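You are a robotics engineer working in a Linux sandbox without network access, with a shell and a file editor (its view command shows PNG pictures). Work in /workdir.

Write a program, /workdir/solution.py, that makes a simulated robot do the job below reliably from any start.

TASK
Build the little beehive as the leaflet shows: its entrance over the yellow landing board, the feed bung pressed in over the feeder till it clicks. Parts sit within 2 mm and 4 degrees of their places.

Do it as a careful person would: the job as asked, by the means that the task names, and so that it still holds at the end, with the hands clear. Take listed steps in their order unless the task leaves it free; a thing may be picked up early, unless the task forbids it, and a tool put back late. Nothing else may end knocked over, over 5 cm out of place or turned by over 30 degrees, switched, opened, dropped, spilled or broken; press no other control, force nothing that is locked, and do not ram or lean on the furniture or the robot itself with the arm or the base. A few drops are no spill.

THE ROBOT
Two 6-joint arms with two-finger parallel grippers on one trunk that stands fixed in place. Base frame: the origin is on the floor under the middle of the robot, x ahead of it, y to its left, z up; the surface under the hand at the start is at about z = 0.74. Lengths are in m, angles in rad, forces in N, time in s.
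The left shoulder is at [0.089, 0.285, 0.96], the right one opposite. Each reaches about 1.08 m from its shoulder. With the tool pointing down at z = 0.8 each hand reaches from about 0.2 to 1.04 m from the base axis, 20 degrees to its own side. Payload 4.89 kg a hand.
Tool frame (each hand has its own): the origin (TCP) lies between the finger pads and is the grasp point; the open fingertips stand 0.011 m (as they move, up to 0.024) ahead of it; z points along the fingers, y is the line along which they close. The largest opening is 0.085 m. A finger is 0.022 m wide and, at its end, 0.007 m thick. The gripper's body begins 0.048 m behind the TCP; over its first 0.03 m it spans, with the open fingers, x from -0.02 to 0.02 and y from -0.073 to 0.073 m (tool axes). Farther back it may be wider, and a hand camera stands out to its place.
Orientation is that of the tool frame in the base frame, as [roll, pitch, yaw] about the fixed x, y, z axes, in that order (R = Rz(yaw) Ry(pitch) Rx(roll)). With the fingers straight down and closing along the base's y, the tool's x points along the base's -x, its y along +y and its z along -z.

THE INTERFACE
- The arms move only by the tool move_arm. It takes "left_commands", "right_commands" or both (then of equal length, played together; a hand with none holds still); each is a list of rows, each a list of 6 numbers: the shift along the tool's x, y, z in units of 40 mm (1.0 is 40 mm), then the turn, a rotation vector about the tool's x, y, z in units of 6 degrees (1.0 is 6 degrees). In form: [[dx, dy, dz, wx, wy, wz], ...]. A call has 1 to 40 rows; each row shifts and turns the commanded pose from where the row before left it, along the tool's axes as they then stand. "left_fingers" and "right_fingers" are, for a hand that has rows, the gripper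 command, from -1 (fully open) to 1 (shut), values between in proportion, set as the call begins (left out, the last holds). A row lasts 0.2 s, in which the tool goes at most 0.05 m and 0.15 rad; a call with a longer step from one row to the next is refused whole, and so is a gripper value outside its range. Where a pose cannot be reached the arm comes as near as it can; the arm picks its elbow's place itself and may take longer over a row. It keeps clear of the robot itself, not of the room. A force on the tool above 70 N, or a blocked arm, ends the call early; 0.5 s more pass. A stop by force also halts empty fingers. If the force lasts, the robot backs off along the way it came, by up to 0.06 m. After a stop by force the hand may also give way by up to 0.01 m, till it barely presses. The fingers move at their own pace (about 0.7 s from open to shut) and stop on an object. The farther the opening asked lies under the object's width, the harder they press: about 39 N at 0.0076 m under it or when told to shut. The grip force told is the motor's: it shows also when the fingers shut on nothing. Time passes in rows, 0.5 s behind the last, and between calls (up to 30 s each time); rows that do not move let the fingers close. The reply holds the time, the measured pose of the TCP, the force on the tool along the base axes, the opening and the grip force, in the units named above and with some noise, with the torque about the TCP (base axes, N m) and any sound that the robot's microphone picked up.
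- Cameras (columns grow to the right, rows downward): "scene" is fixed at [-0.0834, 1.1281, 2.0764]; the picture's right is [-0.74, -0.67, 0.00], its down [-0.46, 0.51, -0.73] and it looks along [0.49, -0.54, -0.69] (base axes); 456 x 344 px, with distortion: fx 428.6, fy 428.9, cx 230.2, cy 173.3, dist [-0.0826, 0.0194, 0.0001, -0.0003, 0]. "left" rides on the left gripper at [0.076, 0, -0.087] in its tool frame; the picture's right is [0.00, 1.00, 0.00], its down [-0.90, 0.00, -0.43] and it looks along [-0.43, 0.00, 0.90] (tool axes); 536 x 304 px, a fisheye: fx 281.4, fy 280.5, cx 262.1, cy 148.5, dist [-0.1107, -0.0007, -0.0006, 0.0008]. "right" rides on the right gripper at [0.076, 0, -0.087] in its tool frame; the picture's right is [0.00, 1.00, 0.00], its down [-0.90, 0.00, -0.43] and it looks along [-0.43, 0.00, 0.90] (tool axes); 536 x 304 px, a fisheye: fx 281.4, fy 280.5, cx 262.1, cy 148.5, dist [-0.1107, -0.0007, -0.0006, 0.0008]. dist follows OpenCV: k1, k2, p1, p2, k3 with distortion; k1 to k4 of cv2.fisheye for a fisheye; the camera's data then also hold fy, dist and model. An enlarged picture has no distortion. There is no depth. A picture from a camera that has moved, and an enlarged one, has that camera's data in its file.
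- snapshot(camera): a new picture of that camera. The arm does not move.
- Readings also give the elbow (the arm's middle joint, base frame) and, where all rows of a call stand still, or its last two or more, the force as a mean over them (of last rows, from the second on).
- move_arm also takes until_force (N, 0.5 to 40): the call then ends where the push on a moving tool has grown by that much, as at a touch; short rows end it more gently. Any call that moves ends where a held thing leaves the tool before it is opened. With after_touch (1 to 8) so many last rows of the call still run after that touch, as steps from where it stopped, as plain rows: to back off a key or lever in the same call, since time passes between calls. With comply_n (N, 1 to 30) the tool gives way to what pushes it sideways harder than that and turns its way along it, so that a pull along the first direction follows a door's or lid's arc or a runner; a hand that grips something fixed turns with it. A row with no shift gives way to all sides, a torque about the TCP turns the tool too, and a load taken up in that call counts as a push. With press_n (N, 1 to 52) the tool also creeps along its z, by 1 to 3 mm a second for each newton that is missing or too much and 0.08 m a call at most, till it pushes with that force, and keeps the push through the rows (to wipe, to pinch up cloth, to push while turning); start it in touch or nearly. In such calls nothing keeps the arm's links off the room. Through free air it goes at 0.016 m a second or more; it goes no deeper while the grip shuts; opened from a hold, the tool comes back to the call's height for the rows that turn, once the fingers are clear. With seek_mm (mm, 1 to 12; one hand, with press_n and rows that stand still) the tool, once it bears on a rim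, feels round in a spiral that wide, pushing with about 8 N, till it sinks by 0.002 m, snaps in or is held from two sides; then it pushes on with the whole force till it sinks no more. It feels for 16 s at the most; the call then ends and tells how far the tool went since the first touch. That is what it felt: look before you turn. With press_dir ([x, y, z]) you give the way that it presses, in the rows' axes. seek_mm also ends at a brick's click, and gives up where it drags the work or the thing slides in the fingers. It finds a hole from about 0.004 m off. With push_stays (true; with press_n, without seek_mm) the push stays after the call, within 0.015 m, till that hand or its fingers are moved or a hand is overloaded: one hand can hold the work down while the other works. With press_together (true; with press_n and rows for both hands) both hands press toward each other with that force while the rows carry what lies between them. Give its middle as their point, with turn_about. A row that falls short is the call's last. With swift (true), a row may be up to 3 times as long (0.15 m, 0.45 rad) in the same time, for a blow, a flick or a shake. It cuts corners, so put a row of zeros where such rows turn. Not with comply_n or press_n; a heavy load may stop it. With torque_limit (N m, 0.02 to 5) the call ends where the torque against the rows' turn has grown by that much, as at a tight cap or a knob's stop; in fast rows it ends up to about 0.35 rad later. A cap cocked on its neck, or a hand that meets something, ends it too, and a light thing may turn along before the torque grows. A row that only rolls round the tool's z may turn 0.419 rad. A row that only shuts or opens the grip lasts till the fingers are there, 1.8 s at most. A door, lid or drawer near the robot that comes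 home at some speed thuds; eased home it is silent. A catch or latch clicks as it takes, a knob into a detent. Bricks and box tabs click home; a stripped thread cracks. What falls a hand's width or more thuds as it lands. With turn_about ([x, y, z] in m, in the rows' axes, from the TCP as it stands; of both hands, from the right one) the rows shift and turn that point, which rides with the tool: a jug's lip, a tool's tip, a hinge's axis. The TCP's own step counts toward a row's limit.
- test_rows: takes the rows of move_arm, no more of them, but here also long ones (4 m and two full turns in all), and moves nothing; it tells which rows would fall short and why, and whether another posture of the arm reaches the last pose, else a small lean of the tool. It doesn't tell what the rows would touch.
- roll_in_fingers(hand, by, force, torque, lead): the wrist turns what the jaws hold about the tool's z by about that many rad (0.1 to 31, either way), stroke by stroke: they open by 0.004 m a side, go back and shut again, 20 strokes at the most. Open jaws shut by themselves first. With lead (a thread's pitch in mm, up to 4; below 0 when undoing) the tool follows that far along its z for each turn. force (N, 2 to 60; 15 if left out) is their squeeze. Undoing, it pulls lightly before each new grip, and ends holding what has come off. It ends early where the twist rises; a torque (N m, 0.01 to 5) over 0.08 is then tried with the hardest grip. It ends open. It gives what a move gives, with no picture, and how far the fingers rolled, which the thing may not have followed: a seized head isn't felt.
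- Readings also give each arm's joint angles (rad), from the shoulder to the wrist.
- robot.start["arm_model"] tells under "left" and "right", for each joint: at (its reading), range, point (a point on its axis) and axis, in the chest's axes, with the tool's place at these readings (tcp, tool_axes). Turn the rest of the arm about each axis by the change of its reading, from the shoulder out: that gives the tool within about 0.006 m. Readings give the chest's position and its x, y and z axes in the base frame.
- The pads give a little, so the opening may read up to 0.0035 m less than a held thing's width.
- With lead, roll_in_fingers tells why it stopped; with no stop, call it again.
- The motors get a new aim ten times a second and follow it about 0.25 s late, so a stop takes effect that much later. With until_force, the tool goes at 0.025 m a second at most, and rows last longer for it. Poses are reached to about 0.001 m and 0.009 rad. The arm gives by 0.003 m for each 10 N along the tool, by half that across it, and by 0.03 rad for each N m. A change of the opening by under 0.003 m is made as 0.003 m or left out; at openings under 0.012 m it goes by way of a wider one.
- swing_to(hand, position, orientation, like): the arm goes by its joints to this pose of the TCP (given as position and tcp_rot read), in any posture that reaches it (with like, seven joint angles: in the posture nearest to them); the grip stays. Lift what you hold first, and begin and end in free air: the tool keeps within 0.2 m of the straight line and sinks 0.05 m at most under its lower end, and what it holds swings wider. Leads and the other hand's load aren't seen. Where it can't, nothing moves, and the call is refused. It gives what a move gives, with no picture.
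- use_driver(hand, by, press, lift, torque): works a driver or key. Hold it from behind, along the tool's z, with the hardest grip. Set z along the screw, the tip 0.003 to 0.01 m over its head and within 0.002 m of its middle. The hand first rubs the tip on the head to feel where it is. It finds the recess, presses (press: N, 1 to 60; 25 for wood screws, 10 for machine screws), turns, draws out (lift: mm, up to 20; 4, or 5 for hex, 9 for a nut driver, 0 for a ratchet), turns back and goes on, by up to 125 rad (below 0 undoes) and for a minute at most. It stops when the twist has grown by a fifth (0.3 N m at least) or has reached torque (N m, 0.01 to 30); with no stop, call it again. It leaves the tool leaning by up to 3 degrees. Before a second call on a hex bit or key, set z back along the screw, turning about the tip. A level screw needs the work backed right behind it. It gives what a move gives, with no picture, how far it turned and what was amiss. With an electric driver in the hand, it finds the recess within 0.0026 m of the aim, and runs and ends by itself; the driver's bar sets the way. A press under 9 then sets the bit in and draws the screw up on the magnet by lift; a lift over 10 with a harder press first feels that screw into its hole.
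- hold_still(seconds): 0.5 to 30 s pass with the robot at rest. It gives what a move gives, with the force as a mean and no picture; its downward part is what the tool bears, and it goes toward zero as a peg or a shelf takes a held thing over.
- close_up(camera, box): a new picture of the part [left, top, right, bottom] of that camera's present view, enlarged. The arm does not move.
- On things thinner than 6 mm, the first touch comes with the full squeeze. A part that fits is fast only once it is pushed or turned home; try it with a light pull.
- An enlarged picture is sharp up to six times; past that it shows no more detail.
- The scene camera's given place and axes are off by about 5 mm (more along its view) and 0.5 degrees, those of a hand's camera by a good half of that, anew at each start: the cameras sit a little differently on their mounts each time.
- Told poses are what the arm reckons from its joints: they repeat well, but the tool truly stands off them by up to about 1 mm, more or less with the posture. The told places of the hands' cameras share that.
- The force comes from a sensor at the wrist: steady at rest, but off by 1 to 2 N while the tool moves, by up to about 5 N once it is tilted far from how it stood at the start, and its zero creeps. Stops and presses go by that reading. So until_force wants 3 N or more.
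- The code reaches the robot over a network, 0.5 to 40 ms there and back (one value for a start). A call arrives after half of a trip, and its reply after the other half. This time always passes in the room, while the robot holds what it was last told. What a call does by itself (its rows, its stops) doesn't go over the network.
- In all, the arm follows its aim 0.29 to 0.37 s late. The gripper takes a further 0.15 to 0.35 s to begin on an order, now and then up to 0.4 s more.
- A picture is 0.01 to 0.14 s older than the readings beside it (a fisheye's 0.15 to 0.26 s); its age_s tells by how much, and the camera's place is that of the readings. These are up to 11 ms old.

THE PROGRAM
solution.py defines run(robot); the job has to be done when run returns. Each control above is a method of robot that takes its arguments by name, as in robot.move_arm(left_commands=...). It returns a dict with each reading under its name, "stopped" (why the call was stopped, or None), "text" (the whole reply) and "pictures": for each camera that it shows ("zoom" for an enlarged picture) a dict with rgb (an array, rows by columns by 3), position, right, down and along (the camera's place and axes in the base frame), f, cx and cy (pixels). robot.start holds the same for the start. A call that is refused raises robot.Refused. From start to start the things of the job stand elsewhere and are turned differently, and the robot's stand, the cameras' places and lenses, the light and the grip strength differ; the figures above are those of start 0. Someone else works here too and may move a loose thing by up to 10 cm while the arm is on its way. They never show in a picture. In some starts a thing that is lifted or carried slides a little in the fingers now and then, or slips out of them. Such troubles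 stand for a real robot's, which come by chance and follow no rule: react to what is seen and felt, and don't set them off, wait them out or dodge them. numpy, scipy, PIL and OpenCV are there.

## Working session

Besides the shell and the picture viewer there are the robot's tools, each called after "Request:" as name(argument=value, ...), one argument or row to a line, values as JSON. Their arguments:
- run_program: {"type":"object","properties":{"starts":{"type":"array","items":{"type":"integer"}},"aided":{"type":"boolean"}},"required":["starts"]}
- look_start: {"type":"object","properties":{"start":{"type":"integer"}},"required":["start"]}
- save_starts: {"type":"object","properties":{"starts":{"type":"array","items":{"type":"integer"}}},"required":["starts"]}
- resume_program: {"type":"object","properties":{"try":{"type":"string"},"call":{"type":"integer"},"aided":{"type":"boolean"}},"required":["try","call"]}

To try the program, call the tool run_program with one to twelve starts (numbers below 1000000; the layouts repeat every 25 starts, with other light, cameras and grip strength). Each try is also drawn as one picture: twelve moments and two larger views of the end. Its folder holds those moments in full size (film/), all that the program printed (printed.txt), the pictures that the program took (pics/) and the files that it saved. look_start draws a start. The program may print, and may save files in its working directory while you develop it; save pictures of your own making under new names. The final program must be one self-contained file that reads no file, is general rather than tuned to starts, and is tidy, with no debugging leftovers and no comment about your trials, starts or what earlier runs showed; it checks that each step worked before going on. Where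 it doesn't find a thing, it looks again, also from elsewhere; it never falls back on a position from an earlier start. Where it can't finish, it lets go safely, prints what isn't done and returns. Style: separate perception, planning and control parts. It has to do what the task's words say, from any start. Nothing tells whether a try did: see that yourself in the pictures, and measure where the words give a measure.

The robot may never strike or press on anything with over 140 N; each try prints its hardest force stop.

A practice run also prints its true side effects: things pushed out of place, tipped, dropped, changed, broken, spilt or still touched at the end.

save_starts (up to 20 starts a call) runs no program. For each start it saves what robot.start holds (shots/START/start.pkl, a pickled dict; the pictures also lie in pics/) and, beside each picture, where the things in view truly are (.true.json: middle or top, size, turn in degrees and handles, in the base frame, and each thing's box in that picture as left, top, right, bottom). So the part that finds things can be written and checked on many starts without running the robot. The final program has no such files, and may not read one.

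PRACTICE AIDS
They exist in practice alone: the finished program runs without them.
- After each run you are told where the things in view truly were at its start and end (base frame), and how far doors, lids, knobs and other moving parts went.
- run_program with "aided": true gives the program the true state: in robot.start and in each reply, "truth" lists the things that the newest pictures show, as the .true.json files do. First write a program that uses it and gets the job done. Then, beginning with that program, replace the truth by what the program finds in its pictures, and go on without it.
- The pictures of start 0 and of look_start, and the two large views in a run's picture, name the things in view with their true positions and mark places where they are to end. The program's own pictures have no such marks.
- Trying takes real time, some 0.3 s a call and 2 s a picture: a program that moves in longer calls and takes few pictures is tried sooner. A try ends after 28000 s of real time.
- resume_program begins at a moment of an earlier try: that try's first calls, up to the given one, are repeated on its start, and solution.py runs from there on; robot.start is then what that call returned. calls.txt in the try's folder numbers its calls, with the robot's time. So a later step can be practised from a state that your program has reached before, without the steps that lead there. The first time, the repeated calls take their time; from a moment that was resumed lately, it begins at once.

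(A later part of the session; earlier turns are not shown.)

```bash
cd /workdir; cat src/21_parts.py src/22_catalogue.py
```

```text
FLOOR = Shape([(-97, 97, -67, 67, 0, 14, "wood"), (-91.5, -7.5, -105, -67, 0, 14, "yellow"),
               (-70, 18, -22, 22, 13, 14, "black"), (-84, -77, -54, 54, 14, 20, "wood"),
               (25.5, 84, -54, 54, 14, 20, "wood")] + mirrored([(-77, 25.5, 29.2, 54, 14, 20, "wood")], 1))
MESH = Shape([(-50, 50, -28, 28, 0, 4, "steel"), (-44, 44, -22, 22, 3, 4, "grid"), (-19, 19, -3, 3, 4, 18, "steel")])
BODY = Shape(mirrored([(85, 97, -67, 67, 0, 110, "blue")], 0)
             + mirrored([(-85, 85, 61.5, 67, 95, 110, "blue"), (-85, 85, 55, 67, 16, 95, "blue"),
                         (-85, -71.5, 55, 61.5, 95, 110, "wood"), (-52.5, -35.5, 55, 61.5, 95, 110, "wood"),
                         (-16.5, 0.5, 55, 61.5, 95, 110, "wood"), (19.5, 85, 55, 61.5, 95, 110, "wood"),
                         (30.4, 34.2, 51, 55, 7, 104, "wood"), (41.8, 45.6, 51, 55, 7, 104, "wood")], 1)
             + [(-85, 85, 55, 67, 0, 16, "blue"), (-85, -67.5, -67, -55, 0, 16, "blue"),
                (-31.5, 85, -67, -55, 0, 16, "blue"),
                (-83.6, -77.3, -74, -67, 0, 51, "wood"), (-21.7, -15.4, -74, -67, 0, 51, "wood"),
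                (-83.6, -71.3, -78, -74, 0, 50, "wood"), (-27.7, -15.4, -78, -74, 0, 50, "wood")])
SLIDE = Shape([(-27, 27, -3, 3, 0, 74, "red"), (-8.7, 8.7, -20, -3, 56, 74, "red")]
              + [(x - 0.9, x + 0.9, -3, 3, 4, 16, "slot") for x in np.linspace(-15, 15, 7)], spacing=2)
DIVISION = Shape([(-3, 3, -54, 54, 0, 97, "wood"), (-3, 3, -34, 34, 62, 90, "zinc")]
                 + mirrored([(-3, 3, 3, 29, z - 2.1, z + 2.1, "black") for z in (68, 76, 84)], 1), spacing=1.5)
FEEDER = Shape(mirrored([(16, 19, -52, 52, 3, 96, "white")], 0) + mirrored([(-16, 16, 49, 52, 3, 96, "white")], 1)
               + [(-16, 16, -3, 3, 76, 96, "white"), (-17.5, 17.5, -50.5, 50.5, 0, 3, "white")])
FRAME = Shape([(-9, 9, -60.5, 60.5, 73, 81, "wood"), (-1, 1, -42, 42, 6, 73, "wax"), (-7.5, 7.5, -42, 42, 0, 6, "wood")]
              + mirrored([(-7.5, 7.5, 42, 48, 0, 73, "wood")], 1))
CROWN = Shape([(-97, 97, -67, 67, 4, 12, "wood"), (-84, 84, -54, 54, 0, 4, "wood"), (0, 12, -58, 58, 12, 30, "wood")]
              + mirrored([(88, 97, -58, 58, 12, 30, "wood")], 0) + mirrored([(-97, 97, 58, 67, 12, 30, "wood")], 1),
              holes=[(-44, 0, 7.2, -1, 12), (60.2, 0, 14.3, -1, 12)])
BUNG = Shape(cylinders=[(0, 0, 14, 0, 11, "wood"), (0, 0, 17.8, 11, 27, "brown")], spacing=2)
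PLUG = Shape(cylinders=[(0, 0, 4.6, 0, 8, "wax"), (0, 0, 6.8, 8, 19, "wood"), (0, 0, 10.8, 19, 35, "orange")],
             spacing=2)
ROOF = Shape([(-106, 106, -76, 76, 0, 30, "green"), (-60, 60, -7, 7, 30, 48, "wood")])
RACK = Shape([(-107, 107, -48, 48, 0, 8, "wood")]
             + [(x - 3, x + 3, -50, 50, 8, 22, "wood")
                for x in (-104, -89, -61.5, -38.5, -15.5, 7.5, 30.5, 53.5, 80, 96)])
BLOCK = Shape([(-24, 24, -50, 50, 0, 24, "wood")],
              cylinders=[(0, 22, 14.6, 23, 24.1, "black"), (0, -28, 7.5, 23, 24.1, "black")])
LEAFLET_FOOT = Shape([(0, 8, -212, 212, 0, 1, "white")])
LEAFLET = Shape([(25 * k, 200 - 25 * k, -212, 212, 0, 68 * (k + 1), "white") for k in range(4)])


WIDEST = 0.085


def fingertip_ahead(opening):
    """How far the fingertips stand ahead of the TCP; the fingers swing on links."""
    return np.sqrt(0.0575 ** 2 - (opening / 2 - 0.0055) ** 2) - 0.033


@functools.lru_cache(maxsize=None)
def _hand_shape(opening_mm, with_camera):
    half, tip = opening_mm / 2, fingertip_ahead(opening_mm * MM) / MM
    knuckle = max(half + 32, 64)
    finger = [(-11, 11, half, half + 7.5, tip - 38, tip), (-8, 8, half + 7.5, half + 13.5, tip - 38, tip - 6),
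              (-13, 13, half + 1, half + 22, tip - 45, tip - 33), (-14, 14, half, half + 32, tip - 58, tip - 38),
              (-20, 20, half * 0.6, knuckle, -78, tip - 54)]
    trunk = [(-20, 20, -38, 38, -78, -50), (-38, 38, -45, 45, -142, -72), (-45, 45, -45, 45, -190, -142),
             (-60, 60, -60, 60, -305, -190)]
    camera = [(58, 104, -22, 22, -122, -78), (30, 70, -12, 12, -135, -100)] if with_camera else []
    return Shape([box + ("hand",) for box in mirrored(finger, 1) + trunk + camera])


def hand_shape(opening, with_camera=True):
    """The gripper and the wrist in the tool's frame."""
    return _hand_shape(int(round(opening / MM)), with_camera)


OPEN_PADS = Shape(mirrored([(-10.8, 4, 42.9, 43.1, -22, 10.8, "hand"), (10.8, 11, 43.9, 49.4, -26.4, 8, "hand"),
                            (6.2, 11, 43.9, 49.4, -26.4, -26.2, "hand")], 1), spacing=1)
CAMERA_IN_TOOL = pose([0.076, 0, -0.087], rot_y(-25.5 * DEG) @ rot_z(90 * DEG))


@dataclasses.dataclass(eq=False)
class Grip:
    """A way to hold a part. Only a `balanced` grip can lift it; the others can drag it.
    A `shallow` grip is taken with the fingertips right down on the part."""
    tool: np.ndarray
    width: float
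    opening: float
    cost: float
    balanced: bool
    shallow: bool


def pinch(point, closing, width, play=12, tilts=(0, 15, 30, 45), down=(0, 0, -1), cost=0.0, balanced=True,
          shallow=False):
    """Grips that close along `closing` on something `width` mm wide. They come from `down`, or tilted
    from it about the closing line, and their fingertips go as deep as the point (mm)."""
    grips, down = [], np.array(down, float)
    for tilt, side in itertools.product({sign * t * DEG for t in tilts for sign in (1, -1)}, (1, -1)):
        across = side * np.array(closing, float)
        along = rot(tilt * across) @ down
        tip = (np.array(point) - down * (11 * abs(np.sin(tilt)) + 6 * np.cos(tilt)) + 6 * along) * MM
        tool = pose(tip - along * fingertip_ahead(width * MM), np.c_[np.cross(across, along), across, along])
        effort = cost + 3 * tilt ** 2 + abs(tilt) * (6 if shallow else 1)
        grips.append(Grip(tool, width * MM, min(width + play, 85) * MM, effort, balanced, shallow))
    return grips


def pinch_round(height, width, down=(0, 0, -1), cost=0.0):
    closings = [(np.cos(angle), np.sin(angle), 0) for angle in np.arange(6) * np.pi / 6]
    return [grip for closing in closings for grip in pinch((0, 0, height), closing, width, 12, (0, 15, 30), down, cost)]


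def pinch_lying(height, width, past_middle):
    """Grips on a round part that lies on its side."""
    return pinch((0, -past_middle, height), X, width, tilts=(0, 15, 30), down=(0, -1, 0), cost=2)


def pinch_ends(half_length, heights, width):
    """Grips on the upright ends of a board or a frame, for when it leans on something."""
    return [grip for side, height in itertools.product((1, -1), heights)
            for grip in pinch((0, side * half_length, height), X, width, 7, (30, 45, 60), (0, -side, 0), cost=3)]


def lying(shape, rotation=None, lift=0.0):
    """The shape's pose over the table's top when it rests on it, turned like this, with its middle at the origin."""
    place = pose(rotation=rotation)
    middle = apply(place, shape.centre)
    return shifted(place, [-middle[0], -middle[1], lift - height_over_table(shape, shifted(place, TABLE_Z * UP))])


def tipped(shape, axis, angles):
    return [lying(shape, rot(np.multiply(axis, angle * DEG))) for angle in angles]


@dataclasses.dataclass(eq=False)
class Kind:
    """A kind of part. `turns` is in how many turns about its z it looks the same, `rests` are the ways it is
    laid down, and `tumbles` further ways it may lie after a fall. One that `tips` may end leaning at any angle
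    about its y. `mass` (kg) is given where it matters. A round part counts as one of ROUND turns."""
    name: str
    shape: Shape
    turns: int = 1
    grips: list = ()
    rests: list = ()
    tumbles: list = ()
    tips: bool = False
    mass: float = 0.0

    def __post_init__(self):
        self.rests, self.tumbles = list(self.rests) or [lying(self.shape)], list(self.tumbles)

    def alike(self, place):
        return [place @ pose(rotation=rot_z(2 * np.pi * k / self.turns)) for k in range(self.turns)]


ROUND = 12
RACK_BED = 8

HIVE_FLOOR = Kind("floor", FLOOR, mass=0.23, grips=sum(
    [pinch((2, y, 14.6), Y, 24.8, tilts=(0, 10), shallow=True) for y in (-41.6, 41.6)]
    + [pinch((x, y, 14.6), Y, 24.8, balanced=False, shallow=True) for x in (-56, 2) for y in (-41.6, 41.6)]
    + [pinch((x, y, 14.6), X, width, balanced=False, shallow=True) for x, width in ((54.7, 58.5), (-80.5, 7))
       for y in (-10, 10)], []))
MESH_SCREEN = Kind("mesh screen", MESH, 2, pinch((0, 0, 6), Y, 6, tilts=(0, 15, 30)))
HIVE_BODY = Kind("body", BODY, mass=0.45, grips=sum(
    [pinch((0, y, 80), Y, 12, play=20) for y in (-61, 61)]
    + [pinch((x, 0, 80), X, 12, play=20, cost=0.6) for x in (-91, 91)]
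    + [pinch((x, y, 85), Y, 12, play=20, balanced=False) for x in (-62, 62) for y in (-61, 61)]
    + [pinch((x, y, 85), X, 12, play=20, balanced=False) for x in (-91, 91) for y in (-30, 30)], []))
ENTRANCE_SLIDE = Kind("entrance slide", SLIDE, grips=sum(
    [pinch((0, y, z), X, 54, play, (0, 15, 30), (0, -1, 0), abs(z - 32) / 20 + (y + 7) / 8 + 2 / play)
     for y in (-7, -3) for z in (14, 24, 32, 42, 52) for play in (7, 14)]
    + [pinch((0, y, 58), X, 17.4, tilts=(0, 10, 20), cost=(-16 - y) / 10) for y in (-16, -19)]
    + [pinch((0, -5, 65), X, 17.4, down=Y, tilts=(0, 25, 50), cost=1)], []),
    rests=tipped(SLIDE, X, (73, 50, 95, -90)), tumbles=[lying(SLIDE, lift=RACK_BED * MM)])
DIVISION_BOARD = Kind("division board", DIVISION, 2, rests=[lying(DIVISION, lift=RACK_BED * MM)],
                      tumbles=tipped(DIVISION, Y, (90,)), tips=True,
                      grips=pinch((0, 0, 80), X, 6, tilts=(0, 15, 30)) + pinch((0, 0, 89), X, 6, 8, (0, 15), cost=2)
                      + pinch_ends(42, (50, 80), 6))
FONDANT_FEEDER = Kind("feeder", FEEDER, 2, pinch((0, 0, 78), Y, 6, 16, tilts=(0, 10)))
WAX_FRAME = Kind("wax frame", FRAME, 2, grips=sum(
    [pinch((0, 0, z), X, 18, 10, tilts=(0, 15, 30), cost=(z - 68) / 7) for z in (68, 71, 73)]
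    + [pinch((-3 * side, y, 40.5), Z, 81, tilts=(0, 15), down=(-side, 0, 0), cost=3)
       for side in (1, -1) for y in (-33, 33)]
    + [pinch((1.6 * side, y, 28), Y, 6, tilts=(0, 15, 30), down=(-side, 0, 0), cost=4)
       for side in (1, -1) for y in (-45, 45)]
    + [pinch_ends(38, (30, 50), 15)], []),
    rests=[lying(FRAME, lift=RACK_BED * MM)], tumbles=tipped(FRAME, Y, (90,)), tips=True)
CROWN_BOARD = Kind("crown board", CROWN, grips=pinch((6, 0, 14.5), X, 12, 16, tilts=(0, 15, 30)))
FEED_BUNG = Kind("feed bung", BUNG, ROUND, tumbles=tipped(BUNG, X, (180, 90)),
                 grips=pinch_round(14, 35.6) + pinch_round(8, 28, Z, 2)
                 + pinch_lying(-2, 28, 12) + pinch_lying(19, 35.6, 12))
CELL_PLUG = Kind("cell plug", PLUG, ROUND, tumbles=tipped(PLUG, X, (180, 72, 90)),
                 grips=pinch_round(22, 21.6) + pinch_round(16, 13.6, Z, 2)
                 + pinch_lying(5, 13.6, 7) + pinch_lying(28, 21.6, 7))
HIVE_ROOF = Kind("roof", ROOF, 2, pinch((0, 0, 32), Y, 14, 16)
                 + sum([pinch((x, 0, 32), Y, 14, 16, balanced=False) for x in (-45, 45)], []))
FRAME_RACK, BUNG_BLOCK, LEAFLET_STAND = Kind("rack", RACK), Kind("bung block", BLOCK), Kind("leaflet", LEAFLET)

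RACK_SLOTS = [(DIVISION_BOARD, 88), (WAX_FRAME, 42), (WAX_FRAME, -4), (WAX_FRAME, -50)]
FULL_RACK = joined([(RACK, (0, 0, 0))] + [(kind.shape, (x, 0, RACK_BED)) for kind, x in RACK_SLOTS])


@dataclasses.dataclass(eq=False)
class Step:
    """A step of the leaflet: the part goes to `seat` in the frame of the part `host`, coming down the
    last `depth` within it. It may be let go up to `drop` above its seat. All in mm.

    A part that `covers` its host hides it from the hand's camera. One with a `stand_off` is held that far
    aside while it is measured. One that `clicks` has to be pressed home."""
    kind: Kind
    host: Kind
    seat: tuple
    depth: float
    drop: float = 0.0
    covers: bool = False
    stand_off: tuple = (0, 0, 0)
    clicks: bool = False

    def goals(self, host):
        return self.kind.alike(host @ pose(np.array(self.seat) * MM))


STEPS = [
    Step(MESH_SCREEN, HIVE_FLOOR, (-25.8, 0, 14), 6),
    Step(HIVE_BODY, HIVE_FLOOR, (0, 0, 14), 6, covers=True),
    Step(ENTRANCE_SLIDE, HIVE_BODY, (-49.5, -70.5, 0), 51, stand_off=(0, -6, 0)),
    Step(DIVISION_BOARD, HIVE_BODY, (38, 0, 6), 104),
    Step(FONDANT_FEEDER, HIVE_BODY, (65.4, 0, 6), 104),
    Step(WAX_FRAME, HIVE_BODY, (10, 0, 22), 88, 12),
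    Step(WAX_FRAME, HIVE_BODY, (-26, 0, 22), 88, 12),
    Step(WAX_FRAME, HIVE_BODY, (-62, 0, 22), 88, 12),
    Step(CROWN_BOARD, HIVE_BODY, (0, 0, 106), 4, covers=True),
    Step(FEED_BUNG, CROWN_BOARD, (60.2, 0, 1), 11, clicks=True),
    Step(CELL_PLUG, CROWN_BOARD, (-44, 0, -7), 19),
    Step(HIVE_ROOF, CROWN_BOARD, (0, 0, 8), 22, covers=True),
]
```

```bash
cd /workdir; cat src/51_skills.py
```

```text
# ======================================================================================
# Control: looking, taking and putting
# ======================================================================================

HOVER = 10 * MM
SEARCH_OFFSETS = MM * np.array([(0, 0), (0, 0), (1.3, 0), (-1.3, 0), (0, 1.3), (0, -1.3),
                                (1.6, 1.6), (-1.6, -1.6), (1.6, -1.6), (-1.6, 1.6)])


def survey_stations(number):
    """Poses of both hands from which they see the whole table, some of them turned, as calibrating needs.
    Each number gives somewhat different ones."""
    ahead, aside, lower = np.array([(0, 0, 0), (0.04, 0.05, 0.04), (-0.04, -0.04, 0.03)])[number % 3]
    spots = (0.65, 0, 0.44, -0.12), (0.65, 0, 0.14, -0.36), (0.85, 6, 0.14, -0.38), (0.85, 6, 0.44, -0.12)
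    straight = [{hand: pose([x + ahead, y + aside, 1.08 - lower], rot_y(-tilt * DEG) @ TOOL_DOWN)
                 for hand, y in zip(HANDS, ys)} for x, tilt, *ys in spots]
    turned = [{hand: looking_at([0.76 + ahead, SIDE[hand] * 0.25 + aside, 0.8], 0.3, heading * DEG, 15 * DEG)
               for hand in HANDS} for heading in (85, -85)]
    return straight + turned


class Skills:
    """Single actions, each of which checks its own outcome and raises Mishap where that is wrong."""

    def __init__(self, arms, scene, planner):
        self.arms, self.scene, self.planner = arms, scene, planner
        self.holds = {}
        self.grips_used = []
        self.surveys = itertools.count()

    # ---- moving about

    def move(self, hand, *targets, **options):
        """Moves on straight lines and keeps track of what the hand holds."""
        stopped = self.arms.move(hand, *targets, **options)
        hold = self.holds.get(hand)
        if hold:
            hold.thing.pose = self.arms.tool(hand) @ hold.in_hand
            if self.arms.opening(hand) < hold.opening - min(0.6 * hold.opening, 4 * MM):
                del self.holds[hand]
                self.arms.move(hand, shifted(self.arms.aim[hand], 0.03 * UP), width=hold.grip.opening)
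                raise Mishap(f"the {hold.thing.kind.name} slipped out of the fingers", hold.thing)
        return stopped

    def travel(self, hand, tool, width=None):
        """Goes to the tool pose on a clear path."""
        hold = self.holds.get(hand)
        opening = max(self.arms.opening(hand), width or 0)
        router = Router(self.planner, hand, opening, hold and hold.thing, hold and hold.in_hand)
        way = router.route(self.arms.aim[hand], tool)
        if way is None:
            if not hold:
                back = 0.03 * (UP + inward(hand, self.arms.aim[hand][:3, 3]))
                self.move(hand, shifted(self.arms.aim[hand], back), step=0.005, until_force=6)
            raise Mishap(f"there is no clear path for the {hand} hand")
        stopped = self.move(hand, *way, step=0.025 if hold else 0.04, width=width)
        if stopped or distance(self.arms.tool(hand), tool) > 6 * MM:
            raise Mishap(f"the {hand} hand fell short ({stopped})")

    def park(self, hand):
        if distance(self.arms.aim[hand], PARKED[hand]) > 0.01:
            self.travel(hand, PARKED[hand])

    def steered(self, hand, tool):
        """The pose to command so that the tool, which stands a little off its command, gets to this one."""
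        return tool @ inverse(self.arms.tool(hand)) @ self.arms.aim[hand]

    # ---- looking

    def look(self, hand, points=None):
        return self.scene.veil([self.arms.picture(hand, points)])

    def survey(self):
        """Pictures of the whole table. Both hands have to be empty and high up."""
        views = []
        for station in survey_stations(next(self.surveys)):
            self.arms.move_both(station, WIDEST)
            views += [self.arms.picture(hand) for hand in HANDS]
        self.arms.move_both(PARKED)
        return views

    def look_over(self, hand, thing, tool, opening):
        """Measures a resting thing from the side and from behind the tool pose."""
        self.park(other_hand(hand))
        behind, views = self.planner.viewpoint(hand, thing, tool, opening), []
        for station in (self.planner.side_view(hand, thing, behind, opening), behind):
            if station is not None:
                self.travel(hand, station, opening)
                views = self.look(hand) + views
        if not self.scene.update(thing, views, 0 if thing.built else 0.12):
            raise Mishap(f"the {thing.kind.name} is not where it was", thing)

    def look_around(self, thing, place):
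        """Close pictures of the place from several sides; none if no hand gets there."""
        (hand, stations), views = self.planner.lookouts(thing, place), []
        for station in stations:
            self.park(other_hand(hand))
            self.travel(hand, station, WIDEST)
            views += self.look(hand)
        return views

    def look_for(self, thing):
        """Looks closely where a lost thing may have landed."""
        views = self.look_around(thing, self.scene.fallen(thing.shape, thing.trail))
        if views:
            self.scene.find_fallen(thing, views)

    def confirm(self, thing):
        """Looks closely at a thing that showed only faintly."""
        thing.faint = False
        views = self.look_around(thing, thing.pose)
        if views and not self.scene.update(thing, views, 0.12):
            raise Mishap(f"the {thing.kind.name} is not where it seemed to be", thing)

    def sight_held(self, hand, points=None):
        """Measures how the held thing sits in the fingers now. Tells whether it was seen there."""
        views = self.look(hand, points)
        return self.holds[hand].measure(self.arms.tool(hand), views)

    def inspect(self, hand, thing):
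        """Checks that a thing just built in still shows at its seat now that the fingers are off it."""
        views = self.look(hand)
        places = thing.pose, fit_resting(thing.kind, thing.shape, thing.pose, views, STANDING_NEAR)
        dbg_fit('inspect', thing, places[1], views, match(thing.shape, places[1], views), self.scene.of(HIVE_FLOOR)[0].pose) #DEBUG
        if not any(is_there(thing.shape, place, views, FAIR_MATCH) for place in places):
            raise Mishap(f"the {thing.kind.name} doesn't show at its seat", thing)

    # ---- taking and letting go

    def take(self, thing, move):
        """Looks at the thing from close by and takes it."""
        hand, grip, expected = move.hand, move.grip, thing.pose
        self.grips_used.append((thing, hand, grip))
        self.look_over(hand, thing, thing.pose @ grip.tool, grip.opening)
        if distance(thing.pose, expected) > 15 * MM or turn_between(thing.pose, expected) > 12 * DEG:
            raise Mishap(f"the {thing.kind.name} has moved")
        if self.planner.access(hand, thing, thing.pose, grip, grip.opening, 0) == np.inf:
            raise Mishap(f"the {thing.kind.name} needs another grip")
        self.grasp(hand, thing, grip)
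        views = self.look(hand, apply(thing.pose, thing.shape.corners * 1.2))
        if not self.holds[hand].gauge(self.arms.tool(hand), views):
            self.let_go(hand, grip.opening)
            raise Mishap(f"the {thing.kind.name} doesn't sit in the fingers as it should", thing)

    def grasp(self, hand, thing, grip):
        tool = thing.pose @ grip.tool
        self.move(hand, backed(tool, 0.045))
        if self.move(hand, backed(tool, -5 * MM * grip.shallow), step=0.004, until_force=4 if grip.shallow else 6):
            short = (inverse(self.arms.tool(hand)) @ tool)[2, 3]
            self.move(hand, backed(self.arms.tool(hand), 0.5 * MM if short < 2.5 * MM else 0.06))
            if short >= 2.5 * MM:
                raise Mishap(f"the fingers met something on their way to the {thing.kind.name}")
        opening = self.arms.set_fingers(hand, 0)
        if not max(grip.width - 4.5 * MM, 1.5 * MM) < opening < grip.width + 2.5 * MM:
            self.let_go(hand, grip.opening)
            raise Mishap(f"the fingers missed the {thing.kind.name}")
        slack = inverse(self.arms.tool(hand)) @ tool
        left_by_pads = pose(slack[:3, 3] * [1, 0, 1], rot_y(rot_vector(slack[:3, :3])[1]))
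        self.holds[hand] = Hold(thing, grip, left_by_pads @ inverse(grip.tool), opening, thing.pose)
        thing.trail = None

    def let_go(self, hand, width):
        self.holds.pop(hand, None)
        self.arms.set_fingers(hand, max(width, 13 * MM))
        self.move(hand, backed(self.arms.aim[hand], 0.03), step=0.01)
        self.move(hand, backed(self.arms.aim[hand], 0.05))

    def lift(self, hand):
        hold = self.holds[hand]
        if self.move(hand, shifted(self.arms.aim[hand], LIFT_OFF * UP), step=0.004, until_force=15):
            self.lower(hand, hold.origin, 3)
            self.let_go(hand, hold.grip.opening)
            raise Mishap(f"the {hold.thing.kind.name} is stuck", hold.thing)

    def drag(self, hand, goal):
        hold = self.holds[hand]
        way = (goal - hold.thing.pose)[:3, 3] + 0.7 * MM * UP
        self.move(hand, shifted(self.arms.aim[hand], way), step=0.005, until_force=15)
        self.let_go(hand, hold.grip.opening)
        hold.thing.pose[2, 3] = goal[2, 3]

    def pass_over(self, giving, taking):
        """Hands the held thing over to the other hand."""
        giver, taker, hold = giving.hand, taking.hand, self.holds[giving.hand]
        thing = hold.thing
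        self.grips_used.append((thing, taker, taking.grip))
        self.travel(giver, self.tool_for(giver, giving.goal))
        self.sight_held(giver, apply(thing.pose, thing.shape.corners * 1.3))
        self.travel(taker, backed(thing.pose @ taking.grip.tool, 0.07), taking.grip.opening)
        views = self.look(taker, apply(thing.pose, thing.shape.corners * 1.3))
        views[0].hidden.append((hand_shape(hold.opening), self.arms.tool(giver)))
        place = fit_pose(thing.shape, thing.pose, views, IN_OTHER_HAND, axes=self.arms.tool(taker)[:3, :3])
        dbg_fit('taker', thing, place, views, match(thing.shape, place, views)) #DEBUG
        if match(thing.shape, place, views) > POOR_MATCH:
            thing.pose = place
        self.grasp(taker, thing, taking.grip)
        self.let_go(giver, giving.grip.opening + 8 * MM)
        self.park(giver)

    # ---- putting

    def tool_for(self, hand, place):
        return place @ inverse(self.holds[hand].in_hand)

    def lower(self, hand, goal, force, beyond=5 * MM, step=3 * MM):
        """Lowers the held thing straight down until it bears with that force, or is `beyond` the goal.
        Returns how far over the goal it is then, and whether it bears."""
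        thing = self.holds[hand].thing

        def over():
            return (apply(thing.pose, thing.shape.centre) - apply(goal, thing.shape.centre))[2]

        lowest = shifted(self.arms.aim[hand], -(over() + beyond) * UP)
        bears = self.move(hand, lowest, step=step, until_force=force + 10 * thing.kind.mass)
        return over(), bool(bears)

    def sink(self, hand, goal, depth, beyond, seated):
        """Lowers the held thing into an opening `depth` deep, most gently past the rim.
        Returns how far over the goal it stops."""
        if depth > 12 * MM:
            over, bears = self.lower(hand, goal, 3, 3 * MM - depth, MM)
            if bears:
                return over
        over, bears = self.lower(hand, goal, 5, beyond)
        if bears and seated < over < depth - 4 * MM:
            over, _ = self.lower(hand, goal, 11, beyond)
        return over

    def set_down(self, hand, goal):
        """Stands the held thing on the table and lets go."""
        hold = self.holds[hand]
        self.travel(hand, self.tool_for(hand, shifted(goal, LIFT_OFF * UP)))
        self.sight_held(hand)
        self.move(hand, self.steered(hand, self.tool_for(hand, shifted(goal, 0.8 * LIFT_OFF * UP))), step=0.01)
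        self.lower(hand, goal, 3, 8 * MM)
        self.let_go(hand, hold.grip.opening)
        hold.thing.pose = goal

    def put_back(self, hand):
        """Makes the hand free: what it holds goes back to the rack or onto the table."""
        hold = self.holds[hand]
        self.park(other_hand(hand))
        if hold.thing.kind in (WAX_FRAME, DIVISION_BOARD) and self.put_in_rack(hand):
            return
        move = self.planner.way_down(hand, hold.thing, hold.grip, hold.origin)
        if move is None:
            raise Mishap(f"there is no place to put the {hold.thing.kind.name} down")
        self.set_down(hand, move.goal)

    def put_in_rack(self, hand):
        """Stands the held thing where it stood in the rack. Tells whether it went in."""
        hold, rack = self.holds[hand], self.scene.of(FRAME_RACK)[0]
        if not stands_in(rack, hold.thing.shape, hold.origin):
            return False
        self.travel(hand, self.tool_for(hand, shifted(hold.origin, 0.03 * UP)))
        for aside in (0, 2, -2, 4, -4):
            self.sight_held(hand)
            goal = shifted(hold.origin, aside * MM * rack.pose[:3, 0])
            self.line_up(hand, goal, np.array([24, 19]) * MM)
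            if self.lower(hand, goal, 5)[0] < 9 * MM:
                self.let_go(hand, hold.grip.opening)
                hold.thing.pose = goal
                return True
            self.move(hand, shifted(self.arms.aim[hand], 12 * MM * UP), step=0.005)
        return False

    def line_up(self, hand, place, heights):
        """Brings the held thing over the place, through these heights, so that its foot is exactly over it."""
        self.move(hand, self.steered(hand, self.tool_for(hand, shifted(place, heights[0] * UP))), step=0.01)
        for height in heights[1:]:
            off = (shifted(place, height * UP) - self.holds[hand].thing.pose)[:3, 3]
            self.move(hand, shifted(self.arms.aim[hand], off), step=0.004)

    def sight_over_seat(self, hand, step, host, goal):
        """Measures the held thing and its host in one picture, so that the camera's errors cancel."""
        thing = self.holds[hand].thing
        around = [apply(place, thing.shape.corners * 1.2) for place in (thing.pose, goal)]
        views = self.look(hand, np.vstack(around + [apply(host.pose, host.shape.corners * 0.5)]))
        if not self.holds[hand].measure(self.arms.tool(hand), views):
            raise Mishap(f"the {thing.kind.name} doesn't sit in the fingers as it should")
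        if not step.covers and not self.scene.update(host, views):
            raise Mishap(f"the {host.kind.name} is not where it was", host)

    def fit_in(self, move, step, host):
        """Brings the held thing over its seat in the host and lowers it in. Returns the seat's pose."""
        hand, depth = move.hand, step.depth * MM
        seat = inverse(host.pose) @ move.goal
        hover = (depth + HOVER) * UP + host.pose[:3, :3] @ np.multiply(step.stand_off, MM)
        seated = depth / 2 if step.clicks else 1.5 * MM if move.drop else np.clip(depth / 10, 2 * MM, 4 * MM)
        self.travel(hand, self.tool_for(hand, shifted(move.goal, hover + 8 * MM * UP)))
        for offset in SEARCH_OFFSETS:
            self.move(hand, self.tool_for(hand, shifted(host.pose @ seat, hover)), step=0.01)
            self.sight_over_seat(hand, step, host, host.pose @ seat)
            goal = host.pose @ seat
            self.line_up(hand, shifted(goal, host.pose[:3, :2] @ offset), depth + np.array([7, 4.5, 2.5]) * MM)
            over = self.sink(hand, shifted(goal, move.drop * UP), depth - move.drop, 0 if move.drop else 9 * MM, seated)
            dbg(f'  lowered: over {over / MM:.1f} of {step.depth}, off {((inverse(goal) @ self.holds[hand].thing.pose)[:2, 3] / MM).round(1)} F {self.arms.force(hand)}') #DEBUG
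            if -8 * MM < over < seated:
                return goal
            self.move(hand, shifted(self.arms.aim[hand], (depth - over - move.drop + 5 * MM) * UP), step=0.005)
            if over < 0:
                raise Mishap(f"the {step.kind.name} meets nothing at its seat", host)
        raise Mishap(f"the {step.kind.name} doesn't go in", host)

    def press_home(self, hand, thing, force):
        """Presses on the middle of the thing with shut fingers. Returns how far it stands proud of its seat then."""
        tool = self.planner.press_pose(hand, apply(thing.pose, [0, 0, thing.shape.corners[-1, 2]]))
        if tool is None:
            raise Mishap(f"the {thing.kind.name} is out of reach")
        self.park(other_hand(hand))
        self.travel(hand, shifted(tool, 0.03 * UP), 0)
        self.move(hand, shifted(tool, -0.022 * UP), step=0.002, until_force=force)
        proud = (self.arms.tool(hand) - tool)[2, 3]
        dbg(f'  pressed to {proud / MM:.1f}', self.arms.clicks) #DEBUG
        self.move(hand, shifted(tool, 0.04 * UP))
        return proud
```

```bash
cd /workdir; cat src/60_job.py src/50_arms.py
```

```text
# ======================================================================================
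# Control: the job
# ======================================================================================

TRIES = 12
EASY_MOVE = 4.0


class Builder:
    """Works through the leaflet. After a mishap it makes the hands free, looks again and plans anew."""

    def __init__(self, robot):
        self.arms, self.scene = Arms(robot), Scene()
        self.planner = Planner(self.scene)
        self.skills = Skills(self.arms, self.scene, self.planner)
        self.placed = {}
        self.clicks_before = 0

    def build(self):
        """Does the whole job, or as much of it as can be done."""
        jobs = [("finding the parts", self.take_stock), ("placing the floor", self.place_floor)]
        jobs += [(f"fitting the {step.kind.name}", functools.partial(self.do_step, step)) for step in STEPS]
        try:
            while jobs:
                self.persist(jobs[0][1])
                del jobs[0]
            print("The hive is built.")
        except Mishap as mishap:
            print(f"Giving up, as {mishap}. Not done:", ", ".join(name for name, _ in jobs))
        finally:
            self.withdraw()

    def persist(self, action):
        """Calls the action until it tells that it is done."""
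        mishaps = []
        for _ in range(TRIES):
            self.skills.grips_used.clear()
            try:
                self.recover(doubtful=len(mishaps) > 1 and str(mishaps[-1]) == str(mishaps[-2]))
                if action():
                    return
            except Mishap as mishap:
                print("Trying again, as", mishap)
                dbg('MISHAP', mishap, self.arms.state['clock']) #DEBUG
                mishaps.append(mishap)
                self.planner.failures.update(self.skills.grips_used)
                if mishap.lost:
                    mishap.lost.lose()
        raise mishaps[-1] if mishaps else Mishap("too many moves were needed")

    def recover(self, doubtful):
        """Frees the hands and looks for what is lost: close by first, then, or if the scene is in doubt, everywhere."""
        for hand in list(self.skills.holds):
            self.skills.put_back(hand)
        for thing in self.scene.missing:
            if thing.loose and thing.trail is not None:
                self.skills.look_for(thing)
        if self.scene.things and (doubtful or self.scene.missing):
            for hand in HANDS:
                self.skills.park(hand)
            self.scene.revise(self.skills.survey())
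        for thing in self.scene.known:
            if thing.loose and thing.faint:
                self.skills.confirm(thing)
        if self.scene.missing:
            thing = self.scene.missing[0]
            raise Mishap(f"the {thing.kind.name} is not to be seen", thing)

    def withdraw(self):
        """Lets go of what is still held, as gently as can be, and takes the hands out of the way."""
        for hand in HANDS:
            with contextlib.suppress(Mishap):
                if hand in self.skills.holds:
                    self.skills.move(hand, shifted(self.arms.aim[hand], -0.4 * UP), step=0.005, until_force=6)
                    self.skills.let_go(hand, self.skills.holds[hand].grip.opening)
            with contextlib.suppress(Mishap):
                self.skills.park(hand)

    def take_stock(self):
        if not self.scene.take_stock(self.skills.survey()):
            raise Mishap("the rack with the frames is not to be seen")
        dbg_scene(self) #DEBUG
        return True

    def shift(self, thing, move):
        if move is None:
            raise Mishap(f"there is no way to move the {thing.kind.name}", thing)
        dbg(f'shift {thing.kind.name} {move.hand} to {move.goal[:2, 3].round(3)} cost {move.cost:.1f}') #DEBUG
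        self.skills.take(thing, move)
        self.skills.lift(move.hand)
        self.skills.set_down(move.hand, move.goal)

    def pull_nearer(self, thing):
        """Drags a far thing into easy reach. Tells whether there was a way."""
        move = self.planner.drag(thing) if any(not grip.balanced for grip in thing.kind.grips) else None
        if move:
            dbg(f'drag {thing.kind.name} {move.hand} to {move.goal[:2, 3].round(3)} cost {move.cost:.1f}') #DEBUG
            self.skills.take(thing, move)
            self.skills.drag(move.hand, move.goal)
        return bool(move)

    def place_floor(self):
        """Clears a site that both arms reach and stands the floor there. Each call makes one move."""
        floor, planner = self.scene.of(HIVE_FLOOR)[0], self.planner
        pickups = planner.pickups(floor)
        if (not pickups or pickups[0][0] > 0.75 * EASY_MOVE) and self.pull_nearer(floor):
            return False
        if planner.site is None:
            planner.site = planner.choose_site()
            if planner.site is None:
                raise Mishap("there is no room to build")
            dbg('site', planner.site[:2, 3].round(3), round(yaw_of(planner.site) / DEG)) #DEBUG
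        blockers = planner.in_the_way()
        for thing in blockers:
            move = planner.set_aside(thing)
            if move:
                self.shift(thing, move)
                return False
        if blockers:
            planner.immovable, planner.site = planner.immovable + blockers, None
            return False
        if distance(floor.pose, planner.site) > 5 * MM or turn_between(floor.pose, planner.site) > 5 * DEG:
            self.shift(floor, planner.transfer(floor, [planner.site]))
        floor.built = True
        return True

    def do_step(self, step):
        """Builds the step's part in, or makes one move that this needs. Tells whether the step is done."""
        if step not in self.placed or not self.placed[step][0].built:
            goals = step.goals(self.scene.of(step.host)[0].pose)
            thing = min((thing for thing in self.scene.of(step.kind) if thing.loose),
                        key=lambda thing: (distance(thing.pose, goals[0]) > 0.06, not self.planner.pickups(thing)))
            goal = min(goals, key=lambda goal: turn_between(goal, thing.pose))
            fell_into_seat = distance(thing.pose, goal) < 3 * MM and turn_between(thing.pose, goal) < 3 * DEG
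            if fell_into_seat and thing.kind is WAX_FRAME:
                thing.pose, thing.built, self.placed[step] = goal, True, (thing, None)
                return True
            moves = self.prepare(thing, goals, step)
            if not moves:
                return False
            self.build_in(thing, step, *moves)
        return not step.clicks or self.click_home(*self.placed[step])

    def prepare(self, thing, goals, step):
        """The moves that take the thing and that put it in. None if it had to be moved to a better place first."""
        move = self.planner.transfer(thing, goals, step)
        if (not move or move.cost > EASY_MOVE) and self.pull_nearer(thing):
            return None
        moves = (move, move) if move else self.planner.hand_over(thing, goals, step)
        if not moves:
            self.shift(thing, self.planner.set_aside(thing, lambda: self.planner.transfer(thing, goals, step))
                       or self.planner.set_aside(thing))
        return moves

    def build_in(self, thing, step, taking, putting):
        host, hand = self.scene.of(step.host)[0], putting.hand
        dbg(f'STEP {thing.kind.name} {hand} tilt {180 - tilt_of(putting.goal @ putting.grip.tool) / DEG:.0f} cost {putting.cost:.1f} t={self.arms.state["clock"]}') #DEBUG
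        seat = inverse(host.pose) @ putting.goal
        if step.covers and gap(thing.shape, thing.pose, host.shape, host.pose) > 5 * MM:
            self.skills.look_over(hand, host, putting.goal @ putting.grip.tool, WIDEST)
        self.skills.take(thing, taking)
        self.skills.lift(taking.hand)
        if taking is not putting:
            self.skills.pass_over(taking, putting)
        self.clicks_before = self.arms.clicks
        goal = self.skills.fit_in(dataclasses.replace(putting, goal=host.pose @ seat), step, host)
        self.skills.let_go(hand, putting.grip.width + LET_GO)
        thing.pose, thing.built = goal, True
        self.placed[step] = thing, hand
        self.skills.inspect(hand, thing)

    def click_home(self, thing, hand):
        """Presses the thing until it has clicked and is down in its seat."""
        for force in (34, 40):
            proud = self.skills.press_home(hand, thing, force)
            if self.arms.clicks > self.clicks_before and abs(proud) < 4 * MM:
                return True
        if abs(proud) > 1.5 * MM:
            raise Mishap(f"the {thing.kind.name} doesn't click home", thing)
        return True


def run(robot):
    robot = dbg_start(robot) #DEBUG
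    Builder(robot).build()
# ======================================================================================
# Control: the arms
# ======================================================================================

MOST_ROWS = 40


class Mishap(Exception):
    """Something went wrong that a new look and a new try may mend. `lost` is a thing to look for then."""

    def __init__(self, text, lost=None):
        super().__init__(text)
        self.lost = lost


def rows_through(poses):
    steps = [inverse(a) @ b for a, b in zip(poses, poses[1:])]
    return [np.r_[s[:3, 3] / 0.04, rot_vector(s[:3, :3]) / (6 * DEG)].tolist() for s in steps]


class Arms:
    """The robot's calls in terms of poses."""

    def __init__(self, robot):
        self.robot, self.state = robot, robot.start
        self.cameras = {hand: Camera() for hand in HANDS}
        self.aim = {hand: self.tool(hand) for hand in HANDS}
        self.settled = True
        self.clicks = 0

    def _call(self, control, **arguments):
        try:
            return control(**arguments)
        except self.robot.Refused as refusal:
            raise Mishap(f"the robot refused a call ({refusal})") from refusal

    def tool(self, hand):
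        rotation = Rotation.from_euler("xyz", self.state[hand + "_tcp_rot"])
        return pose(self.state[hand + "_position"], rotation.as_matrix())

    def opening(self, hand):
        return self.state[hand + "_opening"]

    def force(self, hand):
        return np.array(self.state[hand + "_force"])

    def follow(self, paths, widths=None, **options):
        """Plays a list of poses for each hand in paths. Returns why it was stopped, or None."""
        count = max(map(len, paths.values()))
        paths = {hand: poses + poses[-1:] * (count - len(poses)) for hand, poses in paths.items()}
        options.update({hand + "_fingers": float(np.clip(1 - 2 * width / WIDEST, -1, 1))
                        for hand, width in (widths or {}).items()})
        for done in range(0, count, MOST_ROWS):
            chunk = {hand: [self.aim[hand]] + poses[done:done + MOST_ROWS] for hand, poses in paths.items()}
            rows = {hand + "_commands": rows_through(poses) for hand, poses in chunk.items()}
            self.state = self._call(self.robot.move_arm, **rows, **options)
            self.settled = False
            self.clicks += any(sound in str(self.state.get("heard")) for sound in ("snap", "click"))
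            dbg_call(self, chunk, options) #DEBUG
            for hand, poses in chunk.items():
                self._update_aim(hand, poses)
            if self.state["stopped"]:
                break
        return self.state["stopped"]

    def _update_aim(self, hand, poses):
        """Keeps track of the commanded pose, from which the next rows count."""
        tool, aim = self.tool(hand), poses[-1]
        if self.state["stopped"]:
            passed = [blend(a, b, s) for a, b in zip(poses, poses[1:]) for s in np.linspace(0, 1, 21)]
            aim = min(passed, key=lambda p: distance(p, tool) + 0.05 * turn_between(p, tool))
        pressing = np.linalg.norm(self.force(hand)) > 7
        if not pressing and (distance(aim, tool) > 2 * MM or turn_between(aim, tool) > 0.014):
            aim = tool
        self.aim[hand] = aim

    def move(self, hand, *targets, step=0.04, width=None, **options):
        """Goes through the targets on straight lines."""
        poses = [self.aim[hand]]
        for target in targets:
            if len(poses) == 1 or distance(poses[-1], target) + turn_between(poses[-1], target) > 1e-6:
                poses += poses[1:][-1:] + glide(hand, poses[-1], target, step, min(0.12, max(4 * step, 0.03)))
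        return self.follow({hand: poses[1:]}, None if width is None else {hand: width}, **options)

    def move_both(self, targets, width=None):
        return self.follow({hand: glide(hand, self.aim[hand], target) for hand, target in targets.items()},
                           width and dict.fromkeys(targets, width))

    def set_fingers(self, hand, width):
        self.follow({hand: [self.aim[hand]] * 2}, {hand: width})
        return self.opening(hand)

    def picture(self, hand, points=None):
        """A picture from the hand's camera, enlarged to the points if there are any."""
        if not self.settled:
            self.state, self.settled = self._call(self.robot.hold_still, seconds=0.5), True
        blank = self._view(hand, self.robot.start["pictures"][hand])
        rows, columns = blank.rgb.shape[:2]
        low, high = np.zeros(2), np.array([columns, rows])
        if points is not None:
            pixels = blank.project(points)
            low = np.clip(pixels.min(0) - 6, 0, high - 60)
            high = np.clip(pixels.max(0) + 6, low + 60, high)
        if high[0] - low[0] > rows:
            return self._view(hand, self._call(self.robot.snapshot, camera=hand)["pictures"][hand])
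        box = [int(v) for v in np.r_[low, high]]
        return self._view(hand, self._call(self.robot.close_up, camera=hand, box=box)["pictures"]["zoom"])

    def _view(self, hand, picture):
        return View(picture, self.cameras[hand], hand, self.tool(hand), self.opening(hand))
```

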